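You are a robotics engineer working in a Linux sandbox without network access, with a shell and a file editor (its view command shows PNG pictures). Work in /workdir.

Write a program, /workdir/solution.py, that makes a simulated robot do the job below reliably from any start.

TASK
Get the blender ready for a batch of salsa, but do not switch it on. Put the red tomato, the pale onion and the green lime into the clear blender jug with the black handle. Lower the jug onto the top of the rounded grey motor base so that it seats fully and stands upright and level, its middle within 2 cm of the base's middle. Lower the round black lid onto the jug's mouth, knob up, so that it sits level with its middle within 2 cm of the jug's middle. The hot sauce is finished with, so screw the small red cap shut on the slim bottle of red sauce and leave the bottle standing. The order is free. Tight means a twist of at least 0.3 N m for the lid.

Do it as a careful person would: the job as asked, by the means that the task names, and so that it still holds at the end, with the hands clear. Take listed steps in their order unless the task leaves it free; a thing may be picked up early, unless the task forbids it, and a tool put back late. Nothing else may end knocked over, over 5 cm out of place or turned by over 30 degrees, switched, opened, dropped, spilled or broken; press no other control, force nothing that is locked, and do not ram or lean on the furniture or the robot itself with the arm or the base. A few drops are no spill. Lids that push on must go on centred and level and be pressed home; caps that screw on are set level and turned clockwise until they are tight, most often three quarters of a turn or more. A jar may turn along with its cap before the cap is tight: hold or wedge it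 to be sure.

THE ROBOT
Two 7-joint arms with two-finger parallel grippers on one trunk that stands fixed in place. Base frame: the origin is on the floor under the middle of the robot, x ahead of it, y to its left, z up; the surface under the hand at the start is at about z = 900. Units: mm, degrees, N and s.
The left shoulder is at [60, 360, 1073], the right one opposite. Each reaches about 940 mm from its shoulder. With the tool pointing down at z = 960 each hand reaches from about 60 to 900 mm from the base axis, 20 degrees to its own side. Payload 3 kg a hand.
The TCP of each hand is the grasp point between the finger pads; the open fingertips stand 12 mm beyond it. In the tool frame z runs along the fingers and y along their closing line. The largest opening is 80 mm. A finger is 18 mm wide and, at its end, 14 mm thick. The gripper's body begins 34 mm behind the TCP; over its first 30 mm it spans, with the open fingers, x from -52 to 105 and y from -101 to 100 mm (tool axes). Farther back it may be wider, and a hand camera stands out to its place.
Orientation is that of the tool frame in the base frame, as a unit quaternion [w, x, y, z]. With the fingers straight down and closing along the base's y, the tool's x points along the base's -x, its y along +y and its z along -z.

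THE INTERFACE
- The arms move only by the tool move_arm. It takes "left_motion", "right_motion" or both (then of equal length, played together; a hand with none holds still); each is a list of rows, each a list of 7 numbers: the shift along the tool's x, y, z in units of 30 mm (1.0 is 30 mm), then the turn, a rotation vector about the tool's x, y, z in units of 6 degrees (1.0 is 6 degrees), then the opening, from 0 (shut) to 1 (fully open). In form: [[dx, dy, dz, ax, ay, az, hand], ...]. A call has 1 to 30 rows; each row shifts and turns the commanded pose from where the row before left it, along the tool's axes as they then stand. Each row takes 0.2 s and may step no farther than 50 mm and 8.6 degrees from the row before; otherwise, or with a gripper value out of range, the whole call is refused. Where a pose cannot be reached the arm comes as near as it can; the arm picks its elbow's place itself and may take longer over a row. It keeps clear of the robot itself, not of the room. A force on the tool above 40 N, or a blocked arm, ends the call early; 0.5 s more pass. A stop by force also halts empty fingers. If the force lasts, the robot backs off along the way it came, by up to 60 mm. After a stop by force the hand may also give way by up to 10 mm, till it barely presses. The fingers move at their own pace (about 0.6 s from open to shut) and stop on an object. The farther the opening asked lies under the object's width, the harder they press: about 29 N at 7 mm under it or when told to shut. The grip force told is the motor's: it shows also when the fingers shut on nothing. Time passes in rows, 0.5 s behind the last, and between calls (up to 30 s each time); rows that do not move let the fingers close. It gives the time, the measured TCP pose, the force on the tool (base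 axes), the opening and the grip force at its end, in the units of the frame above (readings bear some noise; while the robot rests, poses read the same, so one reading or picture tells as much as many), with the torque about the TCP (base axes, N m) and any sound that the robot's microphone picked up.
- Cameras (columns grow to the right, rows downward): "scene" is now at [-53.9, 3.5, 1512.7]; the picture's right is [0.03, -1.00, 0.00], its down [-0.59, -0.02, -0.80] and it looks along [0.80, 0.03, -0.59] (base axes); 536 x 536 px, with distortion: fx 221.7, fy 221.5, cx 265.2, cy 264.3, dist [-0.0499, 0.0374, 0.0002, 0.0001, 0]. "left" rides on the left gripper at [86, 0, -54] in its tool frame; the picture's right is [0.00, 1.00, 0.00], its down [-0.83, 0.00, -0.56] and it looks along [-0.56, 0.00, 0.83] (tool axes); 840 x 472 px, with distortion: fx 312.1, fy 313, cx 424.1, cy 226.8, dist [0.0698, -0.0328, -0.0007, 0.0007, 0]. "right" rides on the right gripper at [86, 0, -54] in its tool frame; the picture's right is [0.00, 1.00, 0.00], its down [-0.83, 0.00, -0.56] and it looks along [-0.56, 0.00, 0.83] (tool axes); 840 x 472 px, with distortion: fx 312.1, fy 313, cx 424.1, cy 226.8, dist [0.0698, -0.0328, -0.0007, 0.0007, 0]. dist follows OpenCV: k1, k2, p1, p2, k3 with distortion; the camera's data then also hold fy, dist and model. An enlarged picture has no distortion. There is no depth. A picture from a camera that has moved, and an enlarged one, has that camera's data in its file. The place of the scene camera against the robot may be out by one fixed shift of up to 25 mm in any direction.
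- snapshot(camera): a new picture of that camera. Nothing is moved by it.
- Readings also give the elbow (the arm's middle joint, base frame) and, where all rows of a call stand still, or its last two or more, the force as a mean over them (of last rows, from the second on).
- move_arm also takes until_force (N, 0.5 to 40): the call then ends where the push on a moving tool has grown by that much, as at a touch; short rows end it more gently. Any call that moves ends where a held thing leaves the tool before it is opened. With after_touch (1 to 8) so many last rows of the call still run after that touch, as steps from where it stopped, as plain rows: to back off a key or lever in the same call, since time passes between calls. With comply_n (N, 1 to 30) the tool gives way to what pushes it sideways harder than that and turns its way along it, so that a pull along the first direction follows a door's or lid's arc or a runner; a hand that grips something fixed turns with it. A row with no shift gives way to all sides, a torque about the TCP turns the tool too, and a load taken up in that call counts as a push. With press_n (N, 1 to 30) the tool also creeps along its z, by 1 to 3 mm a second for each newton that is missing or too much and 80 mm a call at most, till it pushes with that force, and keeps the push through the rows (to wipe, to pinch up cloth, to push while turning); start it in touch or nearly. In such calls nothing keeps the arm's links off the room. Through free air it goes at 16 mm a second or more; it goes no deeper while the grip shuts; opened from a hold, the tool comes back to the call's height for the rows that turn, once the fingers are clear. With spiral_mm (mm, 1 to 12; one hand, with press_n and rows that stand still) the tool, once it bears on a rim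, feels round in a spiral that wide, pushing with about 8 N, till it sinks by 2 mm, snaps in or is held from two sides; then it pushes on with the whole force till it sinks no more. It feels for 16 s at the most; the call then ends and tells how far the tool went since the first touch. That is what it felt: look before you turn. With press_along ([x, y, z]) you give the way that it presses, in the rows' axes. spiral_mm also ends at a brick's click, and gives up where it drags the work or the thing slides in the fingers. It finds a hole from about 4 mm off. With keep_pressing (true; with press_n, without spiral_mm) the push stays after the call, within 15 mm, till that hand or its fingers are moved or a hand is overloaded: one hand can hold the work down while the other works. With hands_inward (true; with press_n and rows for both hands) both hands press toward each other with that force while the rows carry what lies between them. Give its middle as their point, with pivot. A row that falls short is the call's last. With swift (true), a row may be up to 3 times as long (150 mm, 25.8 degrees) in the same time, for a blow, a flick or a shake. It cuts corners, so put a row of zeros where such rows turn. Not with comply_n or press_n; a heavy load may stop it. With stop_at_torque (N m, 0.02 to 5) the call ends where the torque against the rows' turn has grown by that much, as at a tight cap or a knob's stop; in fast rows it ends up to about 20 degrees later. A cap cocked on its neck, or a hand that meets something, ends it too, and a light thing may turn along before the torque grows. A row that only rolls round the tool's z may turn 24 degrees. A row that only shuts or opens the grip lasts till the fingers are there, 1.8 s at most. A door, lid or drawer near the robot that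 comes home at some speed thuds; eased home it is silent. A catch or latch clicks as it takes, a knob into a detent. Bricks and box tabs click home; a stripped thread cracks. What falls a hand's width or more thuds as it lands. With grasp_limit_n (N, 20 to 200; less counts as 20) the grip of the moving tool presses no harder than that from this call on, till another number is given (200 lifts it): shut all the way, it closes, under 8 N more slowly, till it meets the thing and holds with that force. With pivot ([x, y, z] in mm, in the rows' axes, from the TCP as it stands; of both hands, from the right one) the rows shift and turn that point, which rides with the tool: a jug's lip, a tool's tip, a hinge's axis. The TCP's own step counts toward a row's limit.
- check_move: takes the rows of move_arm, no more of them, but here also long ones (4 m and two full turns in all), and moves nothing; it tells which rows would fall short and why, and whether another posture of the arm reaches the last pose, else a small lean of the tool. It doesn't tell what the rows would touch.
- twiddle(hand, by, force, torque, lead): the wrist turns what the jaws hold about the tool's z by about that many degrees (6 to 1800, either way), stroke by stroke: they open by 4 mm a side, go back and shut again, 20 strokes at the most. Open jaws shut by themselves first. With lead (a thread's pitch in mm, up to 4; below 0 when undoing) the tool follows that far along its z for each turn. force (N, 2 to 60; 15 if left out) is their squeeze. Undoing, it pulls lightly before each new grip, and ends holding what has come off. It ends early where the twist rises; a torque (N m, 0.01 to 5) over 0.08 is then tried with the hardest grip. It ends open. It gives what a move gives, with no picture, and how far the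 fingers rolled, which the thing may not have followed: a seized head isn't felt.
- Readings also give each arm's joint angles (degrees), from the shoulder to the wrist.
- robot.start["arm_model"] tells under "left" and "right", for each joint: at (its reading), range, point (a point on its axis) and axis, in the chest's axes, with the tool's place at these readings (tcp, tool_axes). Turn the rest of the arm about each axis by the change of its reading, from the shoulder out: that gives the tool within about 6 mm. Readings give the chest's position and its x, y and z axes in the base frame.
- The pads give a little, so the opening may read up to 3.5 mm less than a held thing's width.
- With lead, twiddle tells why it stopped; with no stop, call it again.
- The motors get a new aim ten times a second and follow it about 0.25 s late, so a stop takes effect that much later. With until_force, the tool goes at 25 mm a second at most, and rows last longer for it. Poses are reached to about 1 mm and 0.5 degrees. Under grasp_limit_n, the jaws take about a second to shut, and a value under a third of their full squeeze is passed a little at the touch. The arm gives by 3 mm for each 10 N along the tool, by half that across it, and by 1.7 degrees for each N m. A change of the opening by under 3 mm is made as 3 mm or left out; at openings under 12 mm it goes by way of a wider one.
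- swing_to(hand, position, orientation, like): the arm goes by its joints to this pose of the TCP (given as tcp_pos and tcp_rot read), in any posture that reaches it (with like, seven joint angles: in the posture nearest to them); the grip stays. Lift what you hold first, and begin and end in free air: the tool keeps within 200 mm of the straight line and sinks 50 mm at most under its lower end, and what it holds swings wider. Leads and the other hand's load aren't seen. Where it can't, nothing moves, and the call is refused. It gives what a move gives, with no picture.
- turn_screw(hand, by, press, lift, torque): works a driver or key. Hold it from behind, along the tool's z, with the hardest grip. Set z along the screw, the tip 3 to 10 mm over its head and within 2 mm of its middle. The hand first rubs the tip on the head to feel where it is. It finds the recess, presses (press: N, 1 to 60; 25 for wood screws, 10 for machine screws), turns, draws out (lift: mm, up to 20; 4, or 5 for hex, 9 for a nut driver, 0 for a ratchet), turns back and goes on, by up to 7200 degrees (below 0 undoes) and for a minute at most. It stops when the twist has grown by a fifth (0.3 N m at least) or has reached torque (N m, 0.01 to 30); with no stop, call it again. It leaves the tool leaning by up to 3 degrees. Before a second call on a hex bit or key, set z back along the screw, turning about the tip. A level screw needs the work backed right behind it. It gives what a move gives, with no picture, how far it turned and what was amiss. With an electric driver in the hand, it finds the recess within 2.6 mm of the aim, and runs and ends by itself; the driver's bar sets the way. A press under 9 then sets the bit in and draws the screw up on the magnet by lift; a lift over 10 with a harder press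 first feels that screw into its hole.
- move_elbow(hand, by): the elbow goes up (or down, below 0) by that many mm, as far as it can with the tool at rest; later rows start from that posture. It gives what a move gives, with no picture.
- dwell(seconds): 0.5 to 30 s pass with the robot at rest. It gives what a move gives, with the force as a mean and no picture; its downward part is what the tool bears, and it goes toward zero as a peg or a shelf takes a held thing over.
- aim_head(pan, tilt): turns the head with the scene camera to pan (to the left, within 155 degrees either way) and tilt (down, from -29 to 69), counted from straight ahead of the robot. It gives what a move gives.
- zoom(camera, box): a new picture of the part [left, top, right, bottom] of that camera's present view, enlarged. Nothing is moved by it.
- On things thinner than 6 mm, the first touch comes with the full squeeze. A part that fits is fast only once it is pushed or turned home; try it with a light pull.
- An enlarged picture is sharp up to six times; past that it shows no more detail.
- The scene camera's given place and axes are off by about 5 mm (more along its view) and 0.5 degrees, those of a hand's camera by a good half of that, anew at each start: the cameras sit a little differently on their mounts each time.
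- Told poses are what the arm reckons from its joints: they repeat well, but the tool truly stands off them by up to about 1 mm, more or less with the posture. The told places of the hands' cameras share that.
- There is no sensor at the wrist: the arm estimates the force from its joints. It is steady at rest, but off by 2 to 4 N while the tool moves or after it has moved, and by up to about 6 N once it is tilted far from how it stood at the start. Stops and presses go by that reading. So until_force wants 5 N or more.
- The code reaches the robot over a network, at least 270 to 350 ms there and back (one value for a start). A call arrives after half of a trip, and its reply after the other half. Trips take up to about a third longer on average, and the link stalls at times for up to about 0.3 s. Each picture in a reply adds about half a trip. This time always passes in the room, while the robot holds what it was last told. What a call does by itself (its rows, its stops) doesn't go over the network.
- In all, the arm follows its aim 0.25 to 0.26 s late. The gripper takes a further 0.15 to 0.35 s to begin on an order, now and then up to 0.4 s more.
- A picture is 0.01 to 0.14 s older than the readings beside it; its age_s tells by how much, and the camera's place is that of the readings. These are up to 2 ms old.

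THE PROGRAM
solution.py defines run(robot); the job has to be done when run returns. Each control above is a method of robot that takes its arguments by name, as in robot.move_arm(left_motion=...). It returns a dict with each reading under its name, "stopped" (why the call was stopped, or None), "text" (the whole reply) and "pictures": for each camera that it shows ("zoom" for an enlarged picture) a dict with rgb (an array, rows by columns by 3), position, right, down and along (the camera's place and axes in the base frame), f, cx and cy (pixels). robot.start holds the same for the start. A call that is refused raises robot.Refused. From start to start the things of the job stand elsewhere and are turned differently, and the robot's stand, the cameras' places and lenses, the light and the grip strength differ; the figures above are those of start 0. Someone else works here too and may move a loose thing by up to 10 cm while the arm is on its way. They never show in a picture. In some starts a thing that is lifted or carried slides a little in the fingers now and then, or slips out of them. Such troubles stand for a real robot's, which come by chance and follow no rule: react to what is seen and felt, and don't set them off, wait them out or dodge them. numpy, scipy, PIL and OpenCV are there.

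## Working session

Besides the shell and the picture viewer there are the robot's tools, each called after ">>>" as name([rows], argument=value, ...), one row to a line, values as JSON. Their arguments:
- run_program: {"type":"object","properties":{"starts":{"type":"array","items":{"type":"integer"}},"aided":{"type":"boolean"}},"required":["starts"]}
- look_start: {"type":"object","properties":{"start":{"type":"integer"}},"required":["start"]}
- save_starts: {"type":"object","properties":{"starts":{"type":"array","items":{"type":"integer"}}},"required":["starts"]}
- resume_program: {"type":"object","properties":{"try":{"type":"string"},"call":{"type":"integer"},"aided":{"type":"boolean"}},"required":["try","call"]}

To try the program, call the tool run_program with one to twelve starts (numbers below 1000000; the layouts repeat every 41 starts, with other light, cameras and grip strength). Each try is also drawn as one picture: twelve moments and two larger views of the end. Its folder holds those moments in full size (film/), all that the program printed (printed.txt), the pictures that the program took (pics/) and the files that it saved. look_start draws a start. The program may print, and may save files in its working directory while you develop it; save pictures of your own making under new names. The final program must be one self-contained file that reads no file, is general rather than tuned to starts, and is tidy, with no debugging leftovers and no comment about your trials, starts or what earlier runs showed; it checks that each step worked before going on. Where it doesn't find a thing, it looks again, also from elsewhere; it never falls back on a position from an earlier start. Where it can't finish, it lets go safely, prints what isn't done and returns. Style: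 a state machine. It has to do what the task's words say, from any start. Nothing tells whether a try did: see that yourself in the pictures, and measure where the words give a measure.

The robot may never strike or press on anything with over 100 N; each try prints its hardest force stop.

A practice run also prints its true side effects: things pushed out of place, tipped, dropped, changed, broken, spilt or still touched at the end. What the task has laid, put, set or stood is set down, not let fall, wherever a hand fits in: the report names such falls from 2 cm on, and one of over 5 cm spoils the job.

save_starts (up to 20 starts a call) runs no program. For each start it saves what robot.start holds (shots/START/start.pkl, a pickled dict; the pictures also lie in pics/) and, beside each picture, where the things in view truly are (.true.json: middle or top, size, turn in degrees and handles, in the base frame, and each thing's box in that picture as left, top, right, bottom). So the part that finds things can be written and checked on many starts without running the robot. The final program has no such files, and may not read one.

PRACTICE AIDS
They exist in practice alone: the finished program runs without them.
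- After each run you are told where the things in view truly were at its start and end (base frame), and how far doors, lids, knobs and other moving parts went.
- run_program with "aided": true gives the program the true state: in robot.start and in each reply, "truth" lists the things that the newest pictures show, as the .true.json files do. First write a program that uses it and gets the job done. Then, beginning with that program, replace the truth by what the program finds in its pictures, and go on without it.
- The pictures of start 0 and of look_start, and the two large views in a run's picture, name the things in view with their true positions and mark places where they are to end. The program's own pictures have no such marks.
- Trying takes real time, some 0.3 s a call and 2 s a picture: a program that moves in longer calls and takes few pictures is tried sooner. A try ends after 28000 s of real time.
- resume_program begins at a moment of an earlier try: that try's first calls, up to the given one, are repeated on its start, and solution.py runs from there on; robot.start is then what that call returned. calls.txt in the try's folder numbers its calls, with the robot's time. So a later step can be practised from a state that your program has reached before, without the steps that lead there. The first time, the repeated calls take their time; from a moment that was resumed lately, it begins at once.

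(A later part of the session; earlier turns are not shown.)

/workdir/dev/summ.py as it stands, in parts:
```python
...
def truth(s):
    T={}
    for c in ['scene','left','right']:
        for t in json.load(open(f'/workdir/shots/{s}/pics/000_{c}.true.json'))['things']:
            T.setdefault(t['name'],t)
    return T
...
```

```bash
cd /workdir; for d in $(ls -d runs/*|tail -6); do echo $d; tail -n +5 $d/printed.txt | sed 's/ q \[[^]]*\]//;s/ dR \[[^]]*\]//;s/tgt \[[^]]*\]//' | cut -c1-170; done
```

```text
runs/009_start0
grip left t 10.1 tgt None at [596.2, 176.9, 1078.3] F [-0.4, -1.1, 2.0] T [-0.02, -0.55, -0.13] op 3.3 gf 29.1 stop None []
go left t 11.5  at [596.3, 177.7, 1099.9] F [-0.6, -0.8, -5.7] T [-0.08, 0.37, -0.38] op 3.0 gf 28.9 stop None []
   truth blender jug [[656.0, 153.0, 1020.0], -90.0, 4, [912.0, 1128.0]]
go left t 13.4  at [595.8, 177.1, 1120.1] F [0.7, 0.4, -6.9] T [-0.1, 0.58, -0.29] op 3.0 gf 28.7 stop None []
dwell left t 15.2 tgt None at [595.8, 177.1, 1119.9] F [0.7, 0.5, -6.9] T [-0.08, 0.57, -0.31] op 3.0 gf 29.0 stop None []
   truth blender jug [[656.0, 152.0, 1041.0], -90.0, 3, [934.0, 1147.0]]
go left t 17.5  at [585.4, 177.1, 1200.1] F [-2.2, -0.7, -8.1] T [0.24, 0.43, -0.19] op 3.0 gf 28.7 stop None []
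   truth blender jug [[651.0, 153.0, 1124.0], -90.0, 0, [1021.0, 1228.0]]
go left t 19.2  at [585.8, 127.9, 1199.9] F [-2.6, 0.0, -5.4] T [0.11, 0.08, -0.31] op 3.0 gf 29.0 stop None []
   truth blender jug [[651.0, 103.0, 1124.0], -90.0, 0, [1021.0, 1228.0]]
go left t 20.9  at [585.7, 177.1, 1199.8] F [-0.5, -1.8, -6.4] T [0.24, 0.45, -0.25] op 3.0 gf 28.8 stop None []
dwell left t 22.7 tgt None at [585.8, 177.0, 1199.6] F [-0.3, -1.7, -6.4] T [0.24, 0.5, -0.24] op 3.0 gf 28.6 stop None []
   truth blender jug [[651.0, 153.0, 1124.0], -90.0, 0, [1021.0, 1227.0]]
go left t 25.4  at [596.0, 176.8, 1100.0] F [-1.1, -0.9, -6.9] T [0.14, 0.36, -0.15] op 3.0 gf 29.0 stop None []
   truth blender jug [[661.0, 152.0, 1024.0], -90.0, 0, [920.0, 1127.0]]
go left t 28.1  at [596.3, 177.3, 1077.9] F [-1.0, -0.4, -2.8] T [-0.05, 0.42, 0.0] op 3.0 gf 29.2 stop stopped in row 6 (left hand): the force on the tool changed by as 
   truth blender jug [[662.0, 153.0, 1003.0], -90.0, 0, [899.0, 1106.0]]
grip left t 30.6 tgt None at [596.3, 177.2, 1078.0] F [-0.9, -0.8, 2.1] T [0.04, 0.0, -0.15] op 40.0 gf 0.2 stop None []
   truth blender jug [[663.0, 153.0, 1003.0], -90.0, 0, [900.0, 1105.0]]
runs/009_start15
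grip left t 9.8 tgt None at [591.2, 162.8, 1079.0] F [0.9, -1.6, 1.4] T [0.16, -0.54, 0.08] op 3.4 gf 32.5 stop None []
go left t 11.2  at [590.4, 162.2, 1099.8] F [2.0, -1.1, -6.4] T [0.19, 0.65, -0.11] op 2.9 gf 32.3 stop None []
   truth blender jug [[650.0, 138.0, 1019.0], -90.0, 4, [911.0, 1127.0]]
go left t 13.2  at [590.0, 162.9, 1120.1] F [-0.2, -1.1, -8.2] T [0.18, 0.31, -0.14] op 2.9 gf 31.8 stop None []
dwell left t 15.0 tgt None at [590.2, 162.8, 1119.9] F [-0.1, -1.1, -8.2] T [0.18, 0.31, -0.14] op 2.9 gf 31.6 stop None []
   truth blender jug [[650.0, 138.0, 1039.0], -90.0, 4, [932.0, 1147.0]]
go left t 17.3  at [580.5, 162.7, 1200.1] F [1.4, -2.8, -5.9] T [0.43, 0.61, -0.04] op 2.9 gf 31.8 stop None []
   truth blender jug [[646.0, 139.0, 1124.0], -90.0, 0, [1021.0, 1228.0]]
go left t 19.0  at [580.9, 112.9, 1200.1] F [0.9, -1.7, -7.9] T [0.27, 0.59, -0.01] op 2.9 gf 32.3 stop None []
   truth blender jug [[646.0, 88.0, 1124.0], -90.0, 0, [1021.0, 1228.0]]
go left t 20.8  at [580.3, 163.1, 1200.1] F [-1.0, -2.7, -7.5] T [0.36, 0.38, 0.1] op 3.1 gf 31.9 stop None []
dwell left t 22.6 tgt None at [580.4, 163.0, 1199.9] F [-1.0, -2.6, -7.5] T [0.35, 0.37, 0.09] op 3.1 gf 31.7 stop None []
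   truth blender jug [[646.0, 138.0, 1124.0], -90.0, 0, [1021.0, 1227.0]]
go left t 25.1  at [590.4, 162.8, 1100.3] F [1.7, -1.3, -6.5] T [0.2, 0.66, 0.01] op 3.1 gf 32.1 stop None []
   truth blender jug [[656.0, 138.0, 1024.0], -90.0, 0, [921.0, 1128.0]]
go left t 27.8  at [590.9, 162.6, 1078.7] F [-0.5, -1.1, -5.0] T [0.2, 0.44, -0.02] op 2.9 gf 31.9 stop stopped in row 6 (left hand): the force on the tool changed by as 
   truth blender jug [[657.0, 138.0, 1003.0], -90.0, 0, [899.0, 1106.0]]
grip left t 29.9 tgt None at [591.0, 162.6, 1078.9] F [-0.1, -1.1, 0.0] T [0.09, -0.01, 0.03] op 39.8 gf 0.0 stop None []
   truth blender jug [[657.0, 138.0, 1003.0], -90.0, 0, [900.0, 1105.0]]
runs/009_start24
grip left t 11.8 tgt None at [657.9, 293.5, 1078.7] F [1.2, 1.0, 0.1] T [-0.03, -0.66, 0.21] op 3.4 gf 37.1 stop None []
go left t 13.3  at [657.1, 293.5, 1099.7] F [-0.6, 0.2, -8.6] T [0.27, 0.44, 0.15] op 2.9 gf 37.0 stop None []
   truth blender jug [[717.0, 269.0, 1019.0], -90.0, 4, [912.0, 1126.0]]
go left t 15.3  at [657.5, 293.8, 1119.5] F [0.0, -0.2, -9.1] T [0.24, 0.34, 0.08] op 2.9 gf 37.3 stop None []
dwell left t 17.2 tgt None at [657.4, 293.7, 1119.3] F [-0.2, -0.2, -9.0] T [0.24, 0.32, 0.07] op 2.9 gf 37.1 stop None []
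   truth blender jug [[718.0, 269.0, 1040.0], -90.0, 3, [933.0, 1146.0]]
go left t 19.6  at [647.3, 293.5, 1199.7] F [0.3, 0.4, -9.2] T [0.23, 0.48, 0.13] op 2.9 gf 36.8 stop None []
   truth blender jug [[713.0, 269.0, 1124.0], -90.0, 0, [1021.0, 1228.0]]
go left t 21.4  at [646.7, 243.6, 1199.7] F [0.0, 0.6, -8.7] T [0.15, 0.5, 0.16] op 2.9 gf 37.2 stop None []
   truth blender jug [[713.0, 219.0, 1124.0], -90.0, 1, [1021.0, 1228.0]]
go left t 23.2  at [647.4, 293.6, 1199.9] F [-0.5, -1.1, -8.6] T [0.29, 0.25, 0.13] op 2.9 gf 36.9 stop None []
dwell left t 25.0 tgt None at [647.3, 293.5, 1199.2] F [-0.8, -1.0, -8.7] T [0.23, 0.2, 0.12] op 2.9 gf 36.8 stop None []
   truth blender jug [[713.0, 269.0, 1124.0], -90.0, 1, [1020.0, 1227.0]]
go left t 27.7  at [656.9, 293.1, 1100.4] F [-0.3, 0.3, -8.0] T [0.17, 0.4, -0.04] op 2.9 gf 36.4 stop None []
   truth blender jug [[723.0, 269.0, 1024.0], -90.0, 0, [921.0, 1128.0]]
go left t 30.5  at [657.4, 293.7, 1078.3] F [0.1, 0.5, -6.3] T [0.03, 0.5, 0.28] op 2.9 gf 36.8 stop stopped in row 6 (left hand): the force on the tool changed by as muc
   truth blender jug [[724.0, 269.0, 1003.0], -90.0, 1, [899.0, 1107.0]]
grip left t 32.7 tgt None at [657.5, 293.6, 1078.5] F [-0.8, 0.3, -0.8] T [-0.11, -0.09, 0.26] op 39.8 gf 0.1 stop None []
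   truth blender jug [[724.0, 270.0, 1003.0], -90.0, 0, [900.0, 1105.0]]
runs/009_start30
grip left t 10.5 tgt None at [588.3, 225.3, 1078.0] F [-1.2, 0.5, 0.6] T [0.08, -0.25, -0.06] op 0.0 gf 34.4 stop None []
go left t 12.0  at [588.1, 225.2, 1100.3] F [-0.3, 0.1, -1.4] T [-0.12, -0.27, -0.08] op 0.0 gf 34.6 stop None []
   truth blender jug [[706.0, 233.0, 1003.0], -89.0, 0, [900.0, 1105.0]]
go left t 13.9  at [588.1, 225.3, 1120.2] F [-0.3, -0.4, -1.1] T [0.25, -0.28, -0.08] op 0.0 gf 35.1 stop None []
dwell left t 15.7 tgt None at [588.1, 225.3, 1120.2] F [-0.3, -0.5, -1.0] T [0.25, -0.29, -0.08] op 0.0 gf 34.4 stop None []
   truth blender jug [[706.0, 233.0, 1003.0], -89.0, 0, [900.0, 1105.0]]
go left t 18.0  at [578.1, 224.8, 1200.6] F [-0.5, 0.2, -0.9] T [0.04, -0.08, -0.09] op 0.0 gf 34.9 stop None []
   truth blender jug [[706.0, 233.0, 1003.0], -89.0, 0, [900.0, 1105.0]]
go left t 19.8  at [577.9, 175.1, 1200.1] F [-0.6, 0.8, 0.1] T [-0.16, -0.37, 0.07] op 0.0 gf 34.6 stop None []
   truth blender jug [[706.0, 233.0, 1003.0], -89.0, 0, [900.0, 1105.0]]
go left t 21.5  at [578.5, 225.0, 1200.4] F [-0.3, 0.4, -0.6] T [-0.02, -0.36, 0.01] op 0.0 gf 35.5 stop None []
dwell left t 23.3 tgt None at [578.4, 225.0, 1200.4] F [-0.5, 0.5, -0.5] T [-0.02, -0.41, 0.02] op 0.0 gf 34.5 stop None []
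   truth blender jug [[706.0, 233.0, 1003.0], -89.0, 0, [900.0, 1105.0]]
go left t 25.8  at [587.5, 224.5, 1100.6] F [-1.1, -0.7, 0.4] T [0.08, -0.42, 0.07] op 0.0 gf 34.6 stop None []
   truth blender jug [[706.0, 233.0, 1003.0], -89.0, 0, [900.0, 1105.0]]
go left t 28.4  at [588.1, 224.7, 1070.3] F [-0.2, -0.4, 1.0] T [0.1, -0.25, 0.1] op 0.0 gf 34.8 stop None []
   truth blender jug [[706.0, 233.0, 1003.0], -89.0, 0, [900.0, 1105.0]]
grip left t 30.5 tgt None at [588.0, 224.7, 1070.4] F [-0.2, -0.3, 0.9] T [0.09, -0.26, 0.09] op 40.0 gf 0.1 stop None []
   truth blender jug [[706.0, 233.0, 1003.0], -89.0, 0, [900.0, 1105.0]]
runs/009_start4
grip left t 10.6 tgt None at [566.1, 211.6, 1078.5] F [0.8, -0.2, 3.0] T [-0.12, -0.43, 0.21] op 3.2 gf 32.2 stop None []
go left t 12.3  at [565.1, 212.4, 1099.6] F [1.2, 0.1, -5.4] T [0.13, 0.38, 0.09] op 2.9 gf 31.6 stop None []
   truth blender jug [[626.0, 188.0, 1020.0], -90.0, 4, [913.0, 1127.0]]
go left t 14.2  at [565.5, 211.8, 1119.6] F [1.0, 0.7, -6.0] T [-0.04, 0.49, -0.03] op 2.9 gf 31.6 stop None []
dwell left t 16.1 tgt None at [565.4, 211.9, 1119.6] F [1.0, 0.6, -5.8] T [-0.03, 0.49, -0.02] op 2.9 gf 32.1 stop None []
   truth blender jug [[626.0, 188.0, 1040.0], -90.0, 4, [933.0, 1147.0]]
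go left t 18.5  at [555.6, 211.8, 1199.5] F [0.3, -0.9, -8.2] T [-0.03, 0.5, -0.03] op 2.9 gf 31.8 stop None []
   truth blender jug [[621.0, 187.0, 1124.0], -90.0, 0, [1021.0, 1227.0]]
go left t 20.2  at [555.5, 162.0, 1199.4] F [0.1, 1.0, -5.3] T [-0.02, 0.55, 0.1] op 2.9 gf 31.6 stop None []
   truth blender jug [[621.0, 138.0, 1124.0], -90.0, 0, [1021.0, 1227.0]]
go left t 22.1  at [555.1, 211.7, 1200.0] F [0.1, -0.2, -6.2] T [0.17, 0.43, 0.2] op 3.1 gf 32.4 stop None []
dwell left t 23.9 tgt None at [555.3, 211.8, 1199.7] F [0.1, 0.2, -6.0] T [0.09, 0.44, 0.14] op 3.1 gf 31.9 stop None []
   truth blender jug [[621.0, 187.0, 1124.0], -90.0, 0, [1021.0, 1227.0]]
go left t 26.4  at [565.7, 212.0, 1099.7] F [1.8, -0.3, -4.9] T [0.08, 0.52, -0.01] op 3.1 gf 32.4 stop None []
   truth blender jug [[631.0, 187.0, 1024.0], -90.0, 0, [921.0, 1127.0]]
go left t 29.2  at [565.4, 211.8, 1078.1] F [1.8, 0.3, -4.2] T [0.11, 0.68, 0.04] op 3.1 gf 32.6 stop stopped in row 6 (left hand): the force on the tool changed by as mu
   truth blender jug [[631.0, 187.0, 1003.0], -90.0, 0, [900.0, 1106.0]]
grip left t 31.4 tgt None at [565.9, 211.7, 1078.3] F [1.7, 0.0, 0.5] T [0.02, 0.14, -0.06] op 40.0 gf 0.0 stop None []
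   truth blender jug [[632.0, 188.0, 1003.0], -90.0, 0, [900.0, 1105.0]]
runs/009_start7
grip left t 10.6 tgt None at [581.9, 263.4, 1080.0] F [0.8, -0.3, 1.7] T [0.25, -0.8, 0.01] op 3.0 gf 44.1 stop None []
go left t 12.1  at [581.8, 263.2, 1101.9] F [1.2, 0.0, -1.7] T [-0.1, 0.05, 0.11] op 3.7 gf 4.5 stop None []
   truth blender jug [[644.0, 241.0, 1004.0], -90.0, 5, [893.0, 1116.0]]
go left t 14.1  at [581.7, 262.8, 1120.1] F [-1.5, 0.6, -8.3] T [0.07, 0.23, 0.34] op 3.0 gf 43.3 stop None []
dwell left t 16.0 tgt None at [581.7, 262.7, 1120.1] F [-1.6, 0.5, -8.3] T [0.08, 0.21, 0.34] op 3.0 gf 44.2 stop None []
   truth blender jug [[642.0, 241.0, 1023.0], -90.0, 5, [911.0, 1136.0]]
go left t 18.4  at [571.8, 263.9, 1200.4] F [0.7, -0.1, -8.2] T [0.17, 0.74, -0.04] op 3.0 gf 44.0 stop None []
   truth blender jug [[639.0, 241.0, 1108.0], -90.0, 3, [999.0, 1217.0]]
go left t 20.1  at [571.7, 214.0, 1199.8] F [0.5, 0.1, -7.7] T [0.0, 0.49, 0.04] op 3.0 gf 43.9 stop None []
   truth blender jug [[638.0, 192.0, 1108.0], -90.0, 3, [999.0, 1217.0]]
go left t 22.0  at [571.1, 263.6, 1200.1] F [-0.2, 0.5, -6.4] T [0.04, 0.49, 0.21] op 3.0 gf 43.9 stop None []
dwell left t 23.9 tgt None at [571.3, 263.4, 1200.2] F [-0.3, 0.1, -6.4] T [0.12, 0.48, 0.28] op 3.0 gf 44.2 stop None []
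   truth blender jug [[638.0, 241.0, 1108.0], -90.0, 3, [999.0, 1217.0]]
go left t 26.4  at [581.4, 263.4, 1100.5] F [0.2, 0.7, -7.1] T [-0.1, 0.59, 0.19] op 3.0 gf 43.8 stop None []
   truth blender jug [[648.0, 241.0, 1008.0], -90.0, 3, [900.0, 1117.0]]
go left t 28.4  at [581.8, 263.6, 1095.1] F [-0.4, -0.5, -6.6] T [0.04, 0.6, 0.05] op 3.0 gf 44.5 stop stopped in row 3 (left hand): the force on the tool changed by as m
   truth blender jug [[649.0, 241.0, 1004.0], -90.0, 3, [895.0, 1112.0]]
grip left t 30.9 tgt None at [582.2, 263.7, 1095.3] F [-0.8, -1.1, -0.5] T [0.12, 0.15, 0.14] op 40.0 gf 0.0 stop None []
   truth blender jug [[650.0, 247.0, 1003.0], -89.0, 0, [900.0, 1105.0]]
```

```bash
cd /workdir; ls; ls dev runs; cat dev/lib0.py; cat dev/kin0.py; cat dev/mk.sh; cat dev/summ.py; cat dev/summ2.py
```

```text
dev
pics
runs
shots
solution.py
start0
v
dev:
e1.py
e2.py
e3.py
e4.py
e5.py
e6.py
kin0.py
lib0.py
mk.sh
mont.py
r2.py
rect.py
summ.py
summ2.py
tri.py

runs:
004_start0
005_start0
006_start0
007_start24
008_start0
009_start0
009_start15
009_start24
009_start30
009_start4
009_start7
import numpy as np, cv2, pickle, time
from scipy.spatial.transform import Rotation as Rot
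np.set_printoptions(precision=1, suppress=True, linewidth=200)
def q2R(q): return Rot.from_quat([q[1],q[2],q[3],q[0]]).as_matrix()
def R2q(R):
    x,y,z,w=Rot.from_matrix(R).as_quat(); return [float(w),float(x),float(y),float(z)]
def Rz(d): return Rot.from_euler('z',d,degrees=True).as_matrix()
def Ry(d): return Rot.from_euler('y',d,degrees=True).as_matrix()
def Rx(d): return Rot.from_euler('x',d,degrees=True).as_matrix()
DOWN=np.diag([-1.,1,-1])
def ori(yaw=0,pitch=0,roll=0):
    "pitch 0: down, 90: horizontal pointing along yaw"
    return Rz(yaw)@Ry(-pitch)@DOWN@Rz(roll)
class B:
    def __init__(s,robot):
        s.r=robot; s.last=robot.start; s.g={h:min(1,robot.start[h+'_opening']/80) for h in('left','right')}; s.n=0; s.truth={}
        s.upd(robot.start); s.cmd={h:s.pose(h) for h in('left','right')}
    def upd(s,o):
        if 'left_tcp_pos' in o: s.last=o
        for t in o.get('truth',[]) or []:
            if isinstance(t,dict): s.truth[t['name']]=t
        return o
    def pose(s,h): return np.array(s.last[h+'_tcp_pos'],float),q2R(s.last[h+'_tcp_rot'])
    def rows(s,h,p,R,g=None,step=35,ang=7):
        p0,R0=s.cmd[h]
        if g is None: g=s.g[h]
        p=np.array(p,float)
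        if R is None: R=R0
        rv=Rot.from_matrix(R0.T@R).as_rotvec()
        n=int(max(1,np.ceil(np.linalg.norm(p-p0)/step),np.ceil(np.degrees(np.linalg.norm(rv))/ang)))
        out=[]
        for i in range(n):
            Ri=R0@Rot.from_rotvec(rv*i/n).as_matrix()
            out.append([*map(float,Ri.T@(p-p0)/n/30),*map(float,np.degrees(rv)/n/6),float(g)])
        return out
    def go(s,h,p,R=None,g=None,step=35,ang=7,quiet=False,**kw):
        rows=s.rows(h,p,R,g,step,ang)
        if g is not None: s.g[h]=g
        for i in range(0,len(rows),30):
            o=s.upd(s.r.move_arm(**{h+'_motion':rows[i:i+30]},**kw))
            if o['stopped']: break
        s.cmd[h]=s.pose(h) if (o['stopped'] or 'press_n' in kw or 'comply_n' in kw) else (np.array(p,float),s.cmd[h][1] if R is None else R)
        if not quiet: s.rep(h,'go',p)
        return o
    def rep(s,h,tag='',p=None):
        o=s.last
        print(tag,h,'t',o['clock'],'tgt',None if p is None else np.array(p,float),'at',o[h+'_tcp_pos'],'dR',np.degrees(Rot.from_matrix(s.pose(h)[1]@s.cmd[h][1].T).as_rotvec()),'F',o[h+'_ft_force'],'T',o[h+'_wrist_torque'],'op',o[h+'_opening'],'gf',o[h+'_grip_force'],'q',o[h+'_joint angles'],'stop',o['stopped'], [l for l in o['text'].split('\n') if not l.startswith(('left','right','clock','chest','head'))])
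    def grip(s,h,g,**kw):
        s.g[h]=g
        o=s.upd(s.r.move_arm(**{h+'_motion':[[0,0,0,0,0,0,g]]*2},**kw)); s.rep(h,'grip'); return o
    def save(s,pic,name):
        cv2.imwrite(f'{name}.png',pic['rgb'][...,::-1]); pickle.dump((pic,{k:v for k,v in s.last.items() if k!='pictures'}),open(f'{name}.pkl','wb'))
    def snap(s,cam,name=None):
        o=s.upd(s.r.snapshot(camera=cam)); p=o['pictures'][cam]
        if name: s.save(p,name)
        return p
    def zoom(s,cam,box,name=None):
        o=s.upd(s.r.zoom(camera=cam,box=[int(b) for b in box])); p=o['pictures']['zoom']
        if name: s.save(p,name)
        return p
def proj(c,P):
    P=np.asarray(P,float)-c['position']
    x=P@c['right']/(P@c['along']); y=P@c['down']/(P@c['along'])
    d=c.get('dist')
    if d is not None:
        r2=x*x+y*y; k=1+d[0]*r2+d[1]*r2*r2+d[4]*r2**3
        x,y=x*k+2*d[2]*x*y+d[3]*(r2+2*x*x),y*k+d[2]*(r2+2*y*y)+2*d[3]*x*y
    return np.stack([c['cx']+c['f']*x,c['cy']+c.get('fy',c['f'])*y],-1)
CAMP=np.array([86.,0,-54]); CAMA=np.array([-0.5617,0,0.8274])
def lookpose(target,dist,R):
    "TCP position so that the camera looks at target from dist"
    return np.array(target,float)-R@CAMA*dist-R@CAMP
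def rodr(ax,t):
    K=np.array([[0,-ax[2],ax[1]],[ax[2],0,-ax[0]],[-ax[1],ax[0],0]])
    return np.eye(3)+np.sin(t)[:,None,None]*K+(1-np.cos(t))[:,None,None]*(K@K)
class Kin:
    def __init__(s,start,h):
        m=start['arm_model'][h]; c=np.array(start['chest position'])
        s.at=np.array(m['at']); s.lo,s.hi=np.array(m['range']).T
        s.pt=np.array(m['point'])+c; s.ax=np.array(m['axis']); s.ax/=np.linalg.norm(s.ax,axis=1)[:,None]
        s.tcp=np.array(m['tcp'])+c; s.R=Rot.from_matrix(np.array(m['tool_axes']).T).as_matrix()
    def chain(s,q):
        q=np.atleast_2d(q); n=len(q); R=np.broadcast_to(np.eye(3),(n,3,3)); t=np.zeros((n,3)); Rs=[];ts=[]
        for j in range(7):
            Q=rodr(s.ax[j],np.radians(q[:,j]-s.at[j]))
            t=t+np.einsum('nij,nj->ni',R,s.pt[j]-Q@s.pt[j]); R=R@Q; Rs.append(R); ts.append(t)
        return np.stack(Rs,1),np.stack(ts,1)
    def fk(s,q):
        R,t=s.chain(q); return R[:,6]@s.tcp+t[:,6],R[:,6]@s.R
    def ik(s,p,Rt,q0,it=60):
        q=np.atleast_2d(q0).astype(float).copy()
        for _ in range(it):
            R,t=s.chain(q); pp=R[:,6]@s.tcp+t[:,6]; RR=R[:,6]@s.R
            ax=np.einsum('njab,jb->nja',R,s.ax); pt=np.einsum('njab,jb->nja',R,s.pt)+t
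            J=np.concatenate([np.cross(ax,pp[:,None]-pt)/300,ax],2).transpose(0,2,1)
            e=np.concatenate([(p-pp)/300,Rot.from_matrix(Rt@RR.transpose(0,2,1)).as_rotvec()],1)
            dq=np.einsum('nij,ni->nj',J,np.linalg.solve(J@J.transpose(0,2,1)+1e-3*np.eye(6),e[...,None])[...,0])
            dq*=np.minimum(1,0.4/(np.abs(dq).max(1,keepdims=True)+1e-9))
            q=np.clip(q+np.degrees(dq),s.lo+3,s.hi-3)
        return q,np.linalg.norm(e,axis=1)*300
def solve(b,h,p,R,near=None,n=200):
    k=Kin(b.r.start if 'arm_model' in b.r.start else pickle.load(open('/workdir/shots/0/start.pkl','rb')),h)
    q0=np.array(b.last[h+'_joint angles']) if near is None else np.array(near)
    rng=np.random.default_rng(0)
    S=q0+rng.normal(size=(n,7))*[30,20,30,20,60,40,120]; S[0]=q0
    q,e=k.ik(np.array(p,float),R,np.clip(S,k.lo,k.hi))
    Rs,ts=k.chain(q); el=Rs[:,2]@k.pt[3]+ts[:,2]
    cost=e*100+np.linalg.norm((q-q0)*[1,1,1,1,.5,.5,.2],axis=1)-el[:,2]*0.5+np.maximum(0,20-np.minimum(q-k.lo,k.hi-q)).sum(1)*5
    i=np.argmin(cost); print('ik',q[i],round(e[i],2),'elbow',el[i]); return q[i]
def swing(b,h,p,R,near=None):
    q=solve(b,h,p,R,near)
    b.upd(b.r.swing_to(hand=h,position=[float(x) for x in p],orientation=R2q(R),like=[float(x) for x in q])); b.cmd[h]=(np.array(p,float),R); b.rep(h,'swing',p)
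def look(b,cam,P,half,name):
    if cam=='scene': c=b.snap('scene')
    else:
        p,R=b.pose(cam); c=dict(position=p+R@CAMP,right=R[:,1],down=R@np.array([-.8274,0,-.5617]),along=R@CAMA,f=312,cx=424,cy=227)
    u=proj(c,P); W,H=(535,535) if cam=='scene' else (839,471)
    return b.zoom(cam,[max(0,u[0]-half),max(0,u[1]-half),min(W,u[0]+half),min(H,u[1]+half)],name)

def tj(b,what='blender jug',name=None,cam='scene'):
    b.truth={}
    b.snap(cam,name)
    for w in what.split(','):
        t=b.truth.get(w); print('   truth',w,t and [t.get(k) for k in('centre','yaw','tilt','foot_top_z')])
def dw(b,h):
    b.upd(b.r.dwell(seconds=1)); b.rep(h,'dwell')
#!/bin/bash
cat /workdir/dev/lib0.py /workdir/dev/kin0.py /workdir/dev/$1 > /workdir/solution.py
import json,pickle,glob,sys
import numpy as np
def truth(s):
    T={}
    for c in ['scene','left','right']:
        for t in json.load(open(f'/workdir/shots/{s}/pics/000_{c}.true.json'))['things']:
            T.setdefault(t['name'],t)
    return T
if __name__=='__main__':
  for s in range(40):
    d=pickle.load(open(f'shots/{s}/start.pkl','rb'))
    T=truth(s)
    print('==',s,d['left_tcp_pos'],d['right_tcp_pos'],d['chest position'],d['head pan, tilt'])
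    for k,t in T.items():
        print('   ',k,t['centre'],t.get('size'),t.get('yaw'),t.get('foot_top_z'),t.get('handles',''))
import sys; sys.path.insert(0,'dev')
from summ import *
for s in range(60):
    T=truth(s)
    r=f'{s:2d} '
    for k in ['tomato','onion','lime','blender jug','blender','blender lid','hot sauce bottle','microwave time dial']:
        t=T.get(k)
        if t is None: r+=' -- '; continue
        r+=f"{k.split()[-1][:3]}({t['centre'][0]:.0f},{t['centre'][1]:.0f}"+(f";{t['yaw']:.0f}" if k in('blender jug','blender') else '')+") "
    r+=' '.join(k for k in T if k.split()[0] not in('tomato','onion','lime','blender','hot','microwave'))
    r+=str(T['tomato']['foot_top_z'])
    print(r)
```

View /workdir/start0/pics/000_scene.png

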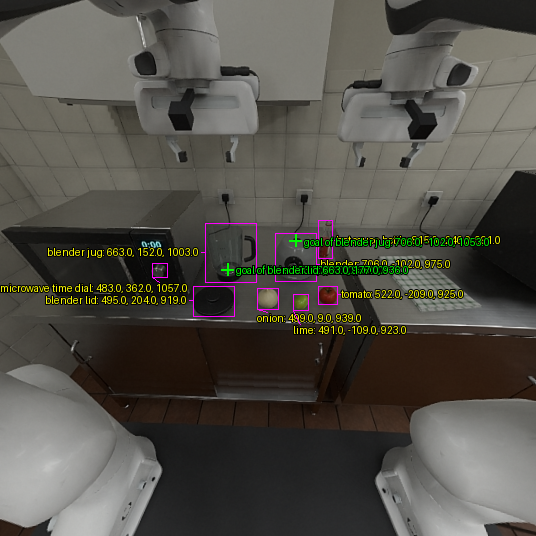

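```bash
cd /workdir; python3 dev/summ2.py | head -42; cat dev/e6.py; python3 -c "
import sys; sys.path.insert(0,'dev')
from summ import *
import json
for k,t in truth(0).items(): print(t)
d=pickle.load(open('shots/0/start.pkl','rb')); print(d['arm_model']['left'])
"
```

```text
 0 tom(522,-209) oni(499,9) lim(491,-109) jug(663,152;-90) ble(706,-102;-101) lid(495,204) bot(815,-246) dia(483,362) [900.0, 950.0]
 1 tom(425,-241) oni(404,-11) lim(478,-122) jug(797,130;-90) ble(620,-90;-90) lid(514,198) bot(597,-217) dia(433,361) [900.0, 950.0]
 2 tom(458,-250) oni(455,1) lim(464,-118) jug(864,96;-90) ble(643,-15;-172) lid(690,227) bot(656,-225) dia(483,362) [900.0, 950.0]
 3 tom(522,-309) oni(466,-51) lim(558,-6) jug(755,132;-90) ble(715,-138;-78) lid(539,177) bot(510,-179) dia(483,311) [900.0, 950.0]
 4 tom(544,-231) oni(444,58) lim(469,-58) jug(633,187;-90) ble(726,-57;-82) lid(454,204) bot(565,-119) dia(433,362) [900.0, 950.0]
 5 tom(402,-164) oni(438,109) lim(401,-26) jug(865,87;-90) ble(660,100;-9) lid(462,276) bot(530,-223) dia(433,411) [900.0, 950.0]
 6 tom(449,-232) oni(522,-3) lim(566,-140) jug(746,134;-90) ble(754,-132;-169) lid(460,150) bot(557,-285) dia(433,311) [900.0, 950.0]
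 7 tom(403,-207) oni(466,58) lim(479,-180) jug(649,238;-90) ble(644,-57;28) lid(457,264) bot(807,-170) dia(433,412) [900.0, 950.0]
 8 tom(536,-189) oni(551,-7) lim(627,-137) jug(830,194;-90) ble(821,-92;-108) lid(554,186) bot(711,-257) dia(533,362) [900.0, 950.0]
 9 tom(520,-314) oni(429,-55) lim(446,-176) jug(681,138;-90) ble(615,-158;-74) lid(525,137) bot(597,-316) dia(433,311) [900.0, 950.0]
10 tom(496,-238) oni(490,-20) lim(505,-149) jug(692,118;-90) ble(670,-140;-90) lid(531,158) bot(693,-303) dia(483,312) [900.0, 950.0]
11 tom(567,-238) oni(476,27) lim(442,-118) jug(755,136;-90) ble(781,-70;-180) lid(482,215) bot(631,-119) dia(433,362) [900.0, 950.0]
12 tom(397,-169) oni(398,99) lim(402,-74) jug(854,121;-90) ble(587,-67;3) lid(471,272) bot(564,-215) dia(433,412) [900.0, 950.0]
13 tom(536,-237) oni(511,-12) lim(471,-126) jug(912,37;-90) ble(701,-59;128) lid(568,226) bot(635,-234) dia(483,361) [900.0, 950.0]
14 tom(421,-267) oni(591,93) lim(409,3) jug(821,118;-90) ble(592,-89;-26) lid(425,214) bot(640,-278) dia(433,361) [900.0, 950.0]
15 tom(397,-219) oni(458,-38) lim(485,-164) jug(658,138;-90) ble(701,-106;29) lid(468,111) bot(547,-291) dia(433,312) [900.0, 950.0]
16 tom(575,-165) oni(589,45) lim(575,-51) jug(769,138;-90) ble(733,-131;-178) lid(423,167) bot(465,-247) dia(433,362) [900.0, 950.0]
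17 tom(485,-294) oni(451,-49) lim(412,-171) jug(657,137;-90) ble(732,-164;-167) lid(467,159) bot(497,-164) dia(433,311) [900.0, 950.0]
18 tom(408,-180) oni(621,-99) lim(457,-73) jug(645,75;-90) ble(851,-26;39) lid(471,225) bot(638,-251) dia(433,362) [900.0, 950.0]
19 tom(458,-147) oni(571,-19) lim(456,-8) jug(760,195;-90) ble(810,-36;176) lid(482,231) bot(599,-169) dia(483,411) [900.0, 950.0]
20 tom(451,-173) oni(394,140) lim(409,7) jug(795,233;-90) ble(678,-29;-91) lid(431,319) bot(493,-27) dia(383,462) [900.0, 950.0]
21 tom(484,-245) oni(408,54) lim(492,-97) jug(685,143;-90) ble(796,-97;-84) lid(451,214) bot(795,-249) dia(433,361) [900.0, 950.0]
22 tom(511,-182) oni(509,44) lim(592,-81) jug(735,156;-90) ble(762,-66;22) lid(560,180) bot(908,-223) dia(533,362) [900.0, 950.0]
23 tom(550,-190) oni(409,-62) lim(457,-173) jug(659,95;-90) ble(751,-163;13) lid(451,171) bot(517,-298) dia(433,312) [900.0, 950.0]
24 tom(325,-25) oni(340,180) lim(309,-122) jug(724,269;-90) ble(540,72;-77) lid(505,268) bot(402,-126) dia(333,512) lid[900.0, 950.0]
25 tom(447,-269) oni(414,88) lim(475,-134) jug(841,83;-90) ble(620,-90;-90) lid(604,146) bot(597,-231) dia(433,361) [900.0, 950.0]
26 tom(478,-226) oni(605,28) lim(505,-66) jug(753,193;-90) ble(779,-40;23) lid(516,216) bot(623,-214) dia(483,362) [900.0, 950.0]
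27 tom(508,-248) oni(513,38) lim(507,-127) jug(727,131;-90) ble(690,-114;-83) lid(514,223) bot(653,-264) dia(483,361) [900.0, 950.0]
28 tom(486,-316) oni(412,7) lim(467,-108) jug(826,39;-90) ble(620,-140;-90) lid(588,80) bot(634,-261) dia(433,311) [900.0, 950.0]
29 tom(476,-223) oni(416,32) lim(448,-111) jug(694,176;-90) ble(620,-90;-90) lid(434,218) bot(617,-275) dia(433,362) [900.0, 950.0]
30 tom(495,-180) oni(459,81) lim(402,-113) jug(655,200;-90) ble(704,-27;-138) lid(460,230) bot(772,-219) dia(433,412) [900.0, 950.0]
31 tom(541,-239) oni(436,54) lim(593,42) jug(825,81;-90) ble(620,-90;-90) lid(441,214) bot(398,-133) dia(433,362) [900.0, 950.0]
32 tom(490,231) oni(360,373) lim(506,424) jug(550,638;-45) ble(766,504;125) lid(363,581) bot(403,267)  -- right wall cupboard door[900.0, 950.0]
33 tom(417,-304) oni(467,-8) lim(653,-163) jug(747,144;-90) ble(794,-139;95) lid(455,147) bot(566,-272) dia(433,311) [900.0, 950.0]
34 tom(453,-170) oni(603,-1) lim(450,69) jug(764,219;-90) ble(807,-46;11) lid(517,274) bot(647,-202)  -- [900.0, 950.0]
35 tom(509,-191) oni(506,50) lim(523,-110) jug(724,95;-90) ble(826,-129;-5) lid(499,208) bot(672,-241)  -- [900.0, 950.0]
36 tom(549,-228) oni(499,134) lim(535,-89) jug(889,50;-90) ble(710,-50;-8) lid(673,220) bot(667,-220) dia(483,361) [900.0, 950.0]
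37 tom(527,-260) oni(459,20) lim(570,52) jug(835,105;-90) ble(801,-115;-12) lid(554,228) bot(544,-77) dia(483,361) [900.0, 950.0]
38 tom(402,-255) oni(421,1) lim(486,-141) jug(753,148;-90) ble(656,-93;-7) lid(520,178) bot(789,-208) dia(433,362) [900.0, 950.0]
39 tom(473,-316) oni(463,-17) lim(571,4) jug(685,98;-90) ble(834,-145;-11) lid(502,173) bot(588,-266) dia(483,312) [900.0, 950.0]
40 tom(481,-210) oni(490,80) lim(488,-71) jug(660,241;-90) ble(638,-37;-80) lid(496,204) bot(624,-222) dia(483,412) [900.0, 950.0]
41 tom(522,-209) oni(499,9) lim(491,-109) jug(663,152;-90) ble(706,-102;-101) lid(495,204) bot(815,-246) dia(483,361) [900.0, 950.0]
def run(robot):
    b=B(robot); A=np.array
    T=b.truth; j=T['blender jug']; h=A(j['handles'][0]); c=A(j['centre']); u=(c-h)*[1,1,0]; u/=np.linalg.norm(u); ax=c+25*u
    b.go('right',[350,-350,1400],ori(0,0))
    R=ori(0,0,-90); x,y=ax[0]-67,ax[1]
    b.go('left',[450,y,1250],R,g=0.5)
    b.go('left',[x,y,1160],R,g=0.5)
    b.go('left',[x,y,1078],R,g=0.5)
    b.grip('left',0)
    b.go('left',[x,y,1100],R,step=8); tj(b)
    b.go('left',[x,y,1120],R,step=8); dw(b,'left'); tj(b)
    R2=Ry(-4)@R
    b.go('left',[x-10,y,1200],R2,step=20); tj(b)
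    b.go('left',[x-10,y-50,1200],R2,step=25); tj(b)
    b.go('left',[x-10,y,1200],R2,step=25); dw(b,'left'); tj(b)
    b.go('left',[x,y,1100],R2,step=20); tj(b)
    b.go('left',[x,y,1070],R2,step=5,until_force=10); tj(b)
    b.grip('left',0.5); tj(b)
{'name': 'tomato', 'centre': [522.0, -209.0, 925.0], 'size': [66.0, 66.0, 50.0], 'yaw': 128.0, 'tilt': 0, 'foot_top_z': [900.0, 950.0], 'box': [318, 286, 337, 304]}
{'name': 'blender jug', 'centre': [663.0, 152.0, 1003.0], 'size': [190.0, 136.0, 205.0], 'yaw': -90.0, 'tilt': 0, 'foot_top_z': [900.0, 1105.0], 'handles': [[663.0, 69.0, 1027.0]], 'box': [205, 223, 256, 282]}
{'name': 'onion', 'centre': [499.0, 9.0, 939.0], 'size': [74.0, 74.0, 78.0], 'yaw': -109.0, 'tilt': 0, 'foot_top_z': [900.0, 978.0], 'box': [257, 288, 278, 309]}
{'name': 'lime', 'centre': [491.0, -109.0, 923.0], 'size': [59.0, 48.0, 46.0], 'yaw': -28.0, 'tilt': 0, 'foot_top_z': [900.0, 946.0], 'box': [293, 294, 308, 310]}
{'name': 'blender', 'centre': [706.0, -102.0, 975.0], 'size': [170.0, 170.0, 150.0], 'yaw': -101.0, 'tilt': 0, 'foot_top_z': [900.0, 1050.0], 'box': [275, 233, 316, 281]}
{'name': 'blender lid', 'centre': [495.0, 204.0, 919.0], 'size': [148.0, 144.0, 39.0], 'yaw': 97.0, 'tilt': 0, 'foot_top_z': [900.0, 939.0], 'handles': [[495.0, 204.0, 933.0]], 'box': [193, 286, 234, 316]}
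{'name': 'hot sauce bottle', 'centre': [815.0, -246.0, 991.0], 'size': [46.0, 46.0, 183.0], 'yaw': 56.0, 'tilt': 0, 'foot_top_z': [900.0, 1083.0], 'box': [318, 220, 332, 258]}
{'name': 'microwave time dial', 'centre': [483.0, 362.0, 1057.0], 'handles': [[480.0, 362.0, 1057.0]], 'moves': 'turns', 'axis': [1.0, 0.0, 0.0], 'pivot': [494.0, 362.0, 1057.0], 'now': 0.0, 'shut_open': [0.0, 330.0], 'box': [152, 263, 167, 277]}
{'at': [27.96, -15.87, 5.32, 83.39, 1.6, 112.5, 33.72], 'range': [[-164.0, 164.0], [-99.0, 99.0], [-164.0, 164.0], [6.0, 174.0], [-164.0, 164.0], [-33.0, 179.0], [-209.0, 119.0]], 'point': [[60.0, 360.0, 0.0], [60.0, 360.0, 0.0], [-16.3, 400.5, 304.0], [49.9, 356.7, 326.4], [317.9, 175.4, 549.1], [317.9, 175.4, 549.1], [390.9, 126.6, 441.9]], 'axis': [[0.0, 0.0, -1.0], [0.4689, 0.8833, 0.0], [0.2415, -0.1282, -0.9619], [0.5457, 0.8376, 0.0254], [-0.7693, 0.5127, -0.3812], [0.5547, 0.832, -0.0004], [0.0015, -0.0005, 1.0]], 'slides': [False, False, False, False, False, False, False], 'tcp': [390.8, 126.7, 341.9], 'tool_axes': [[-1.0, -0.0004, 0.0015], [-0.0004, 1.0, 0.0005], [-0.0015, 0.0005, -1.0]]}
```

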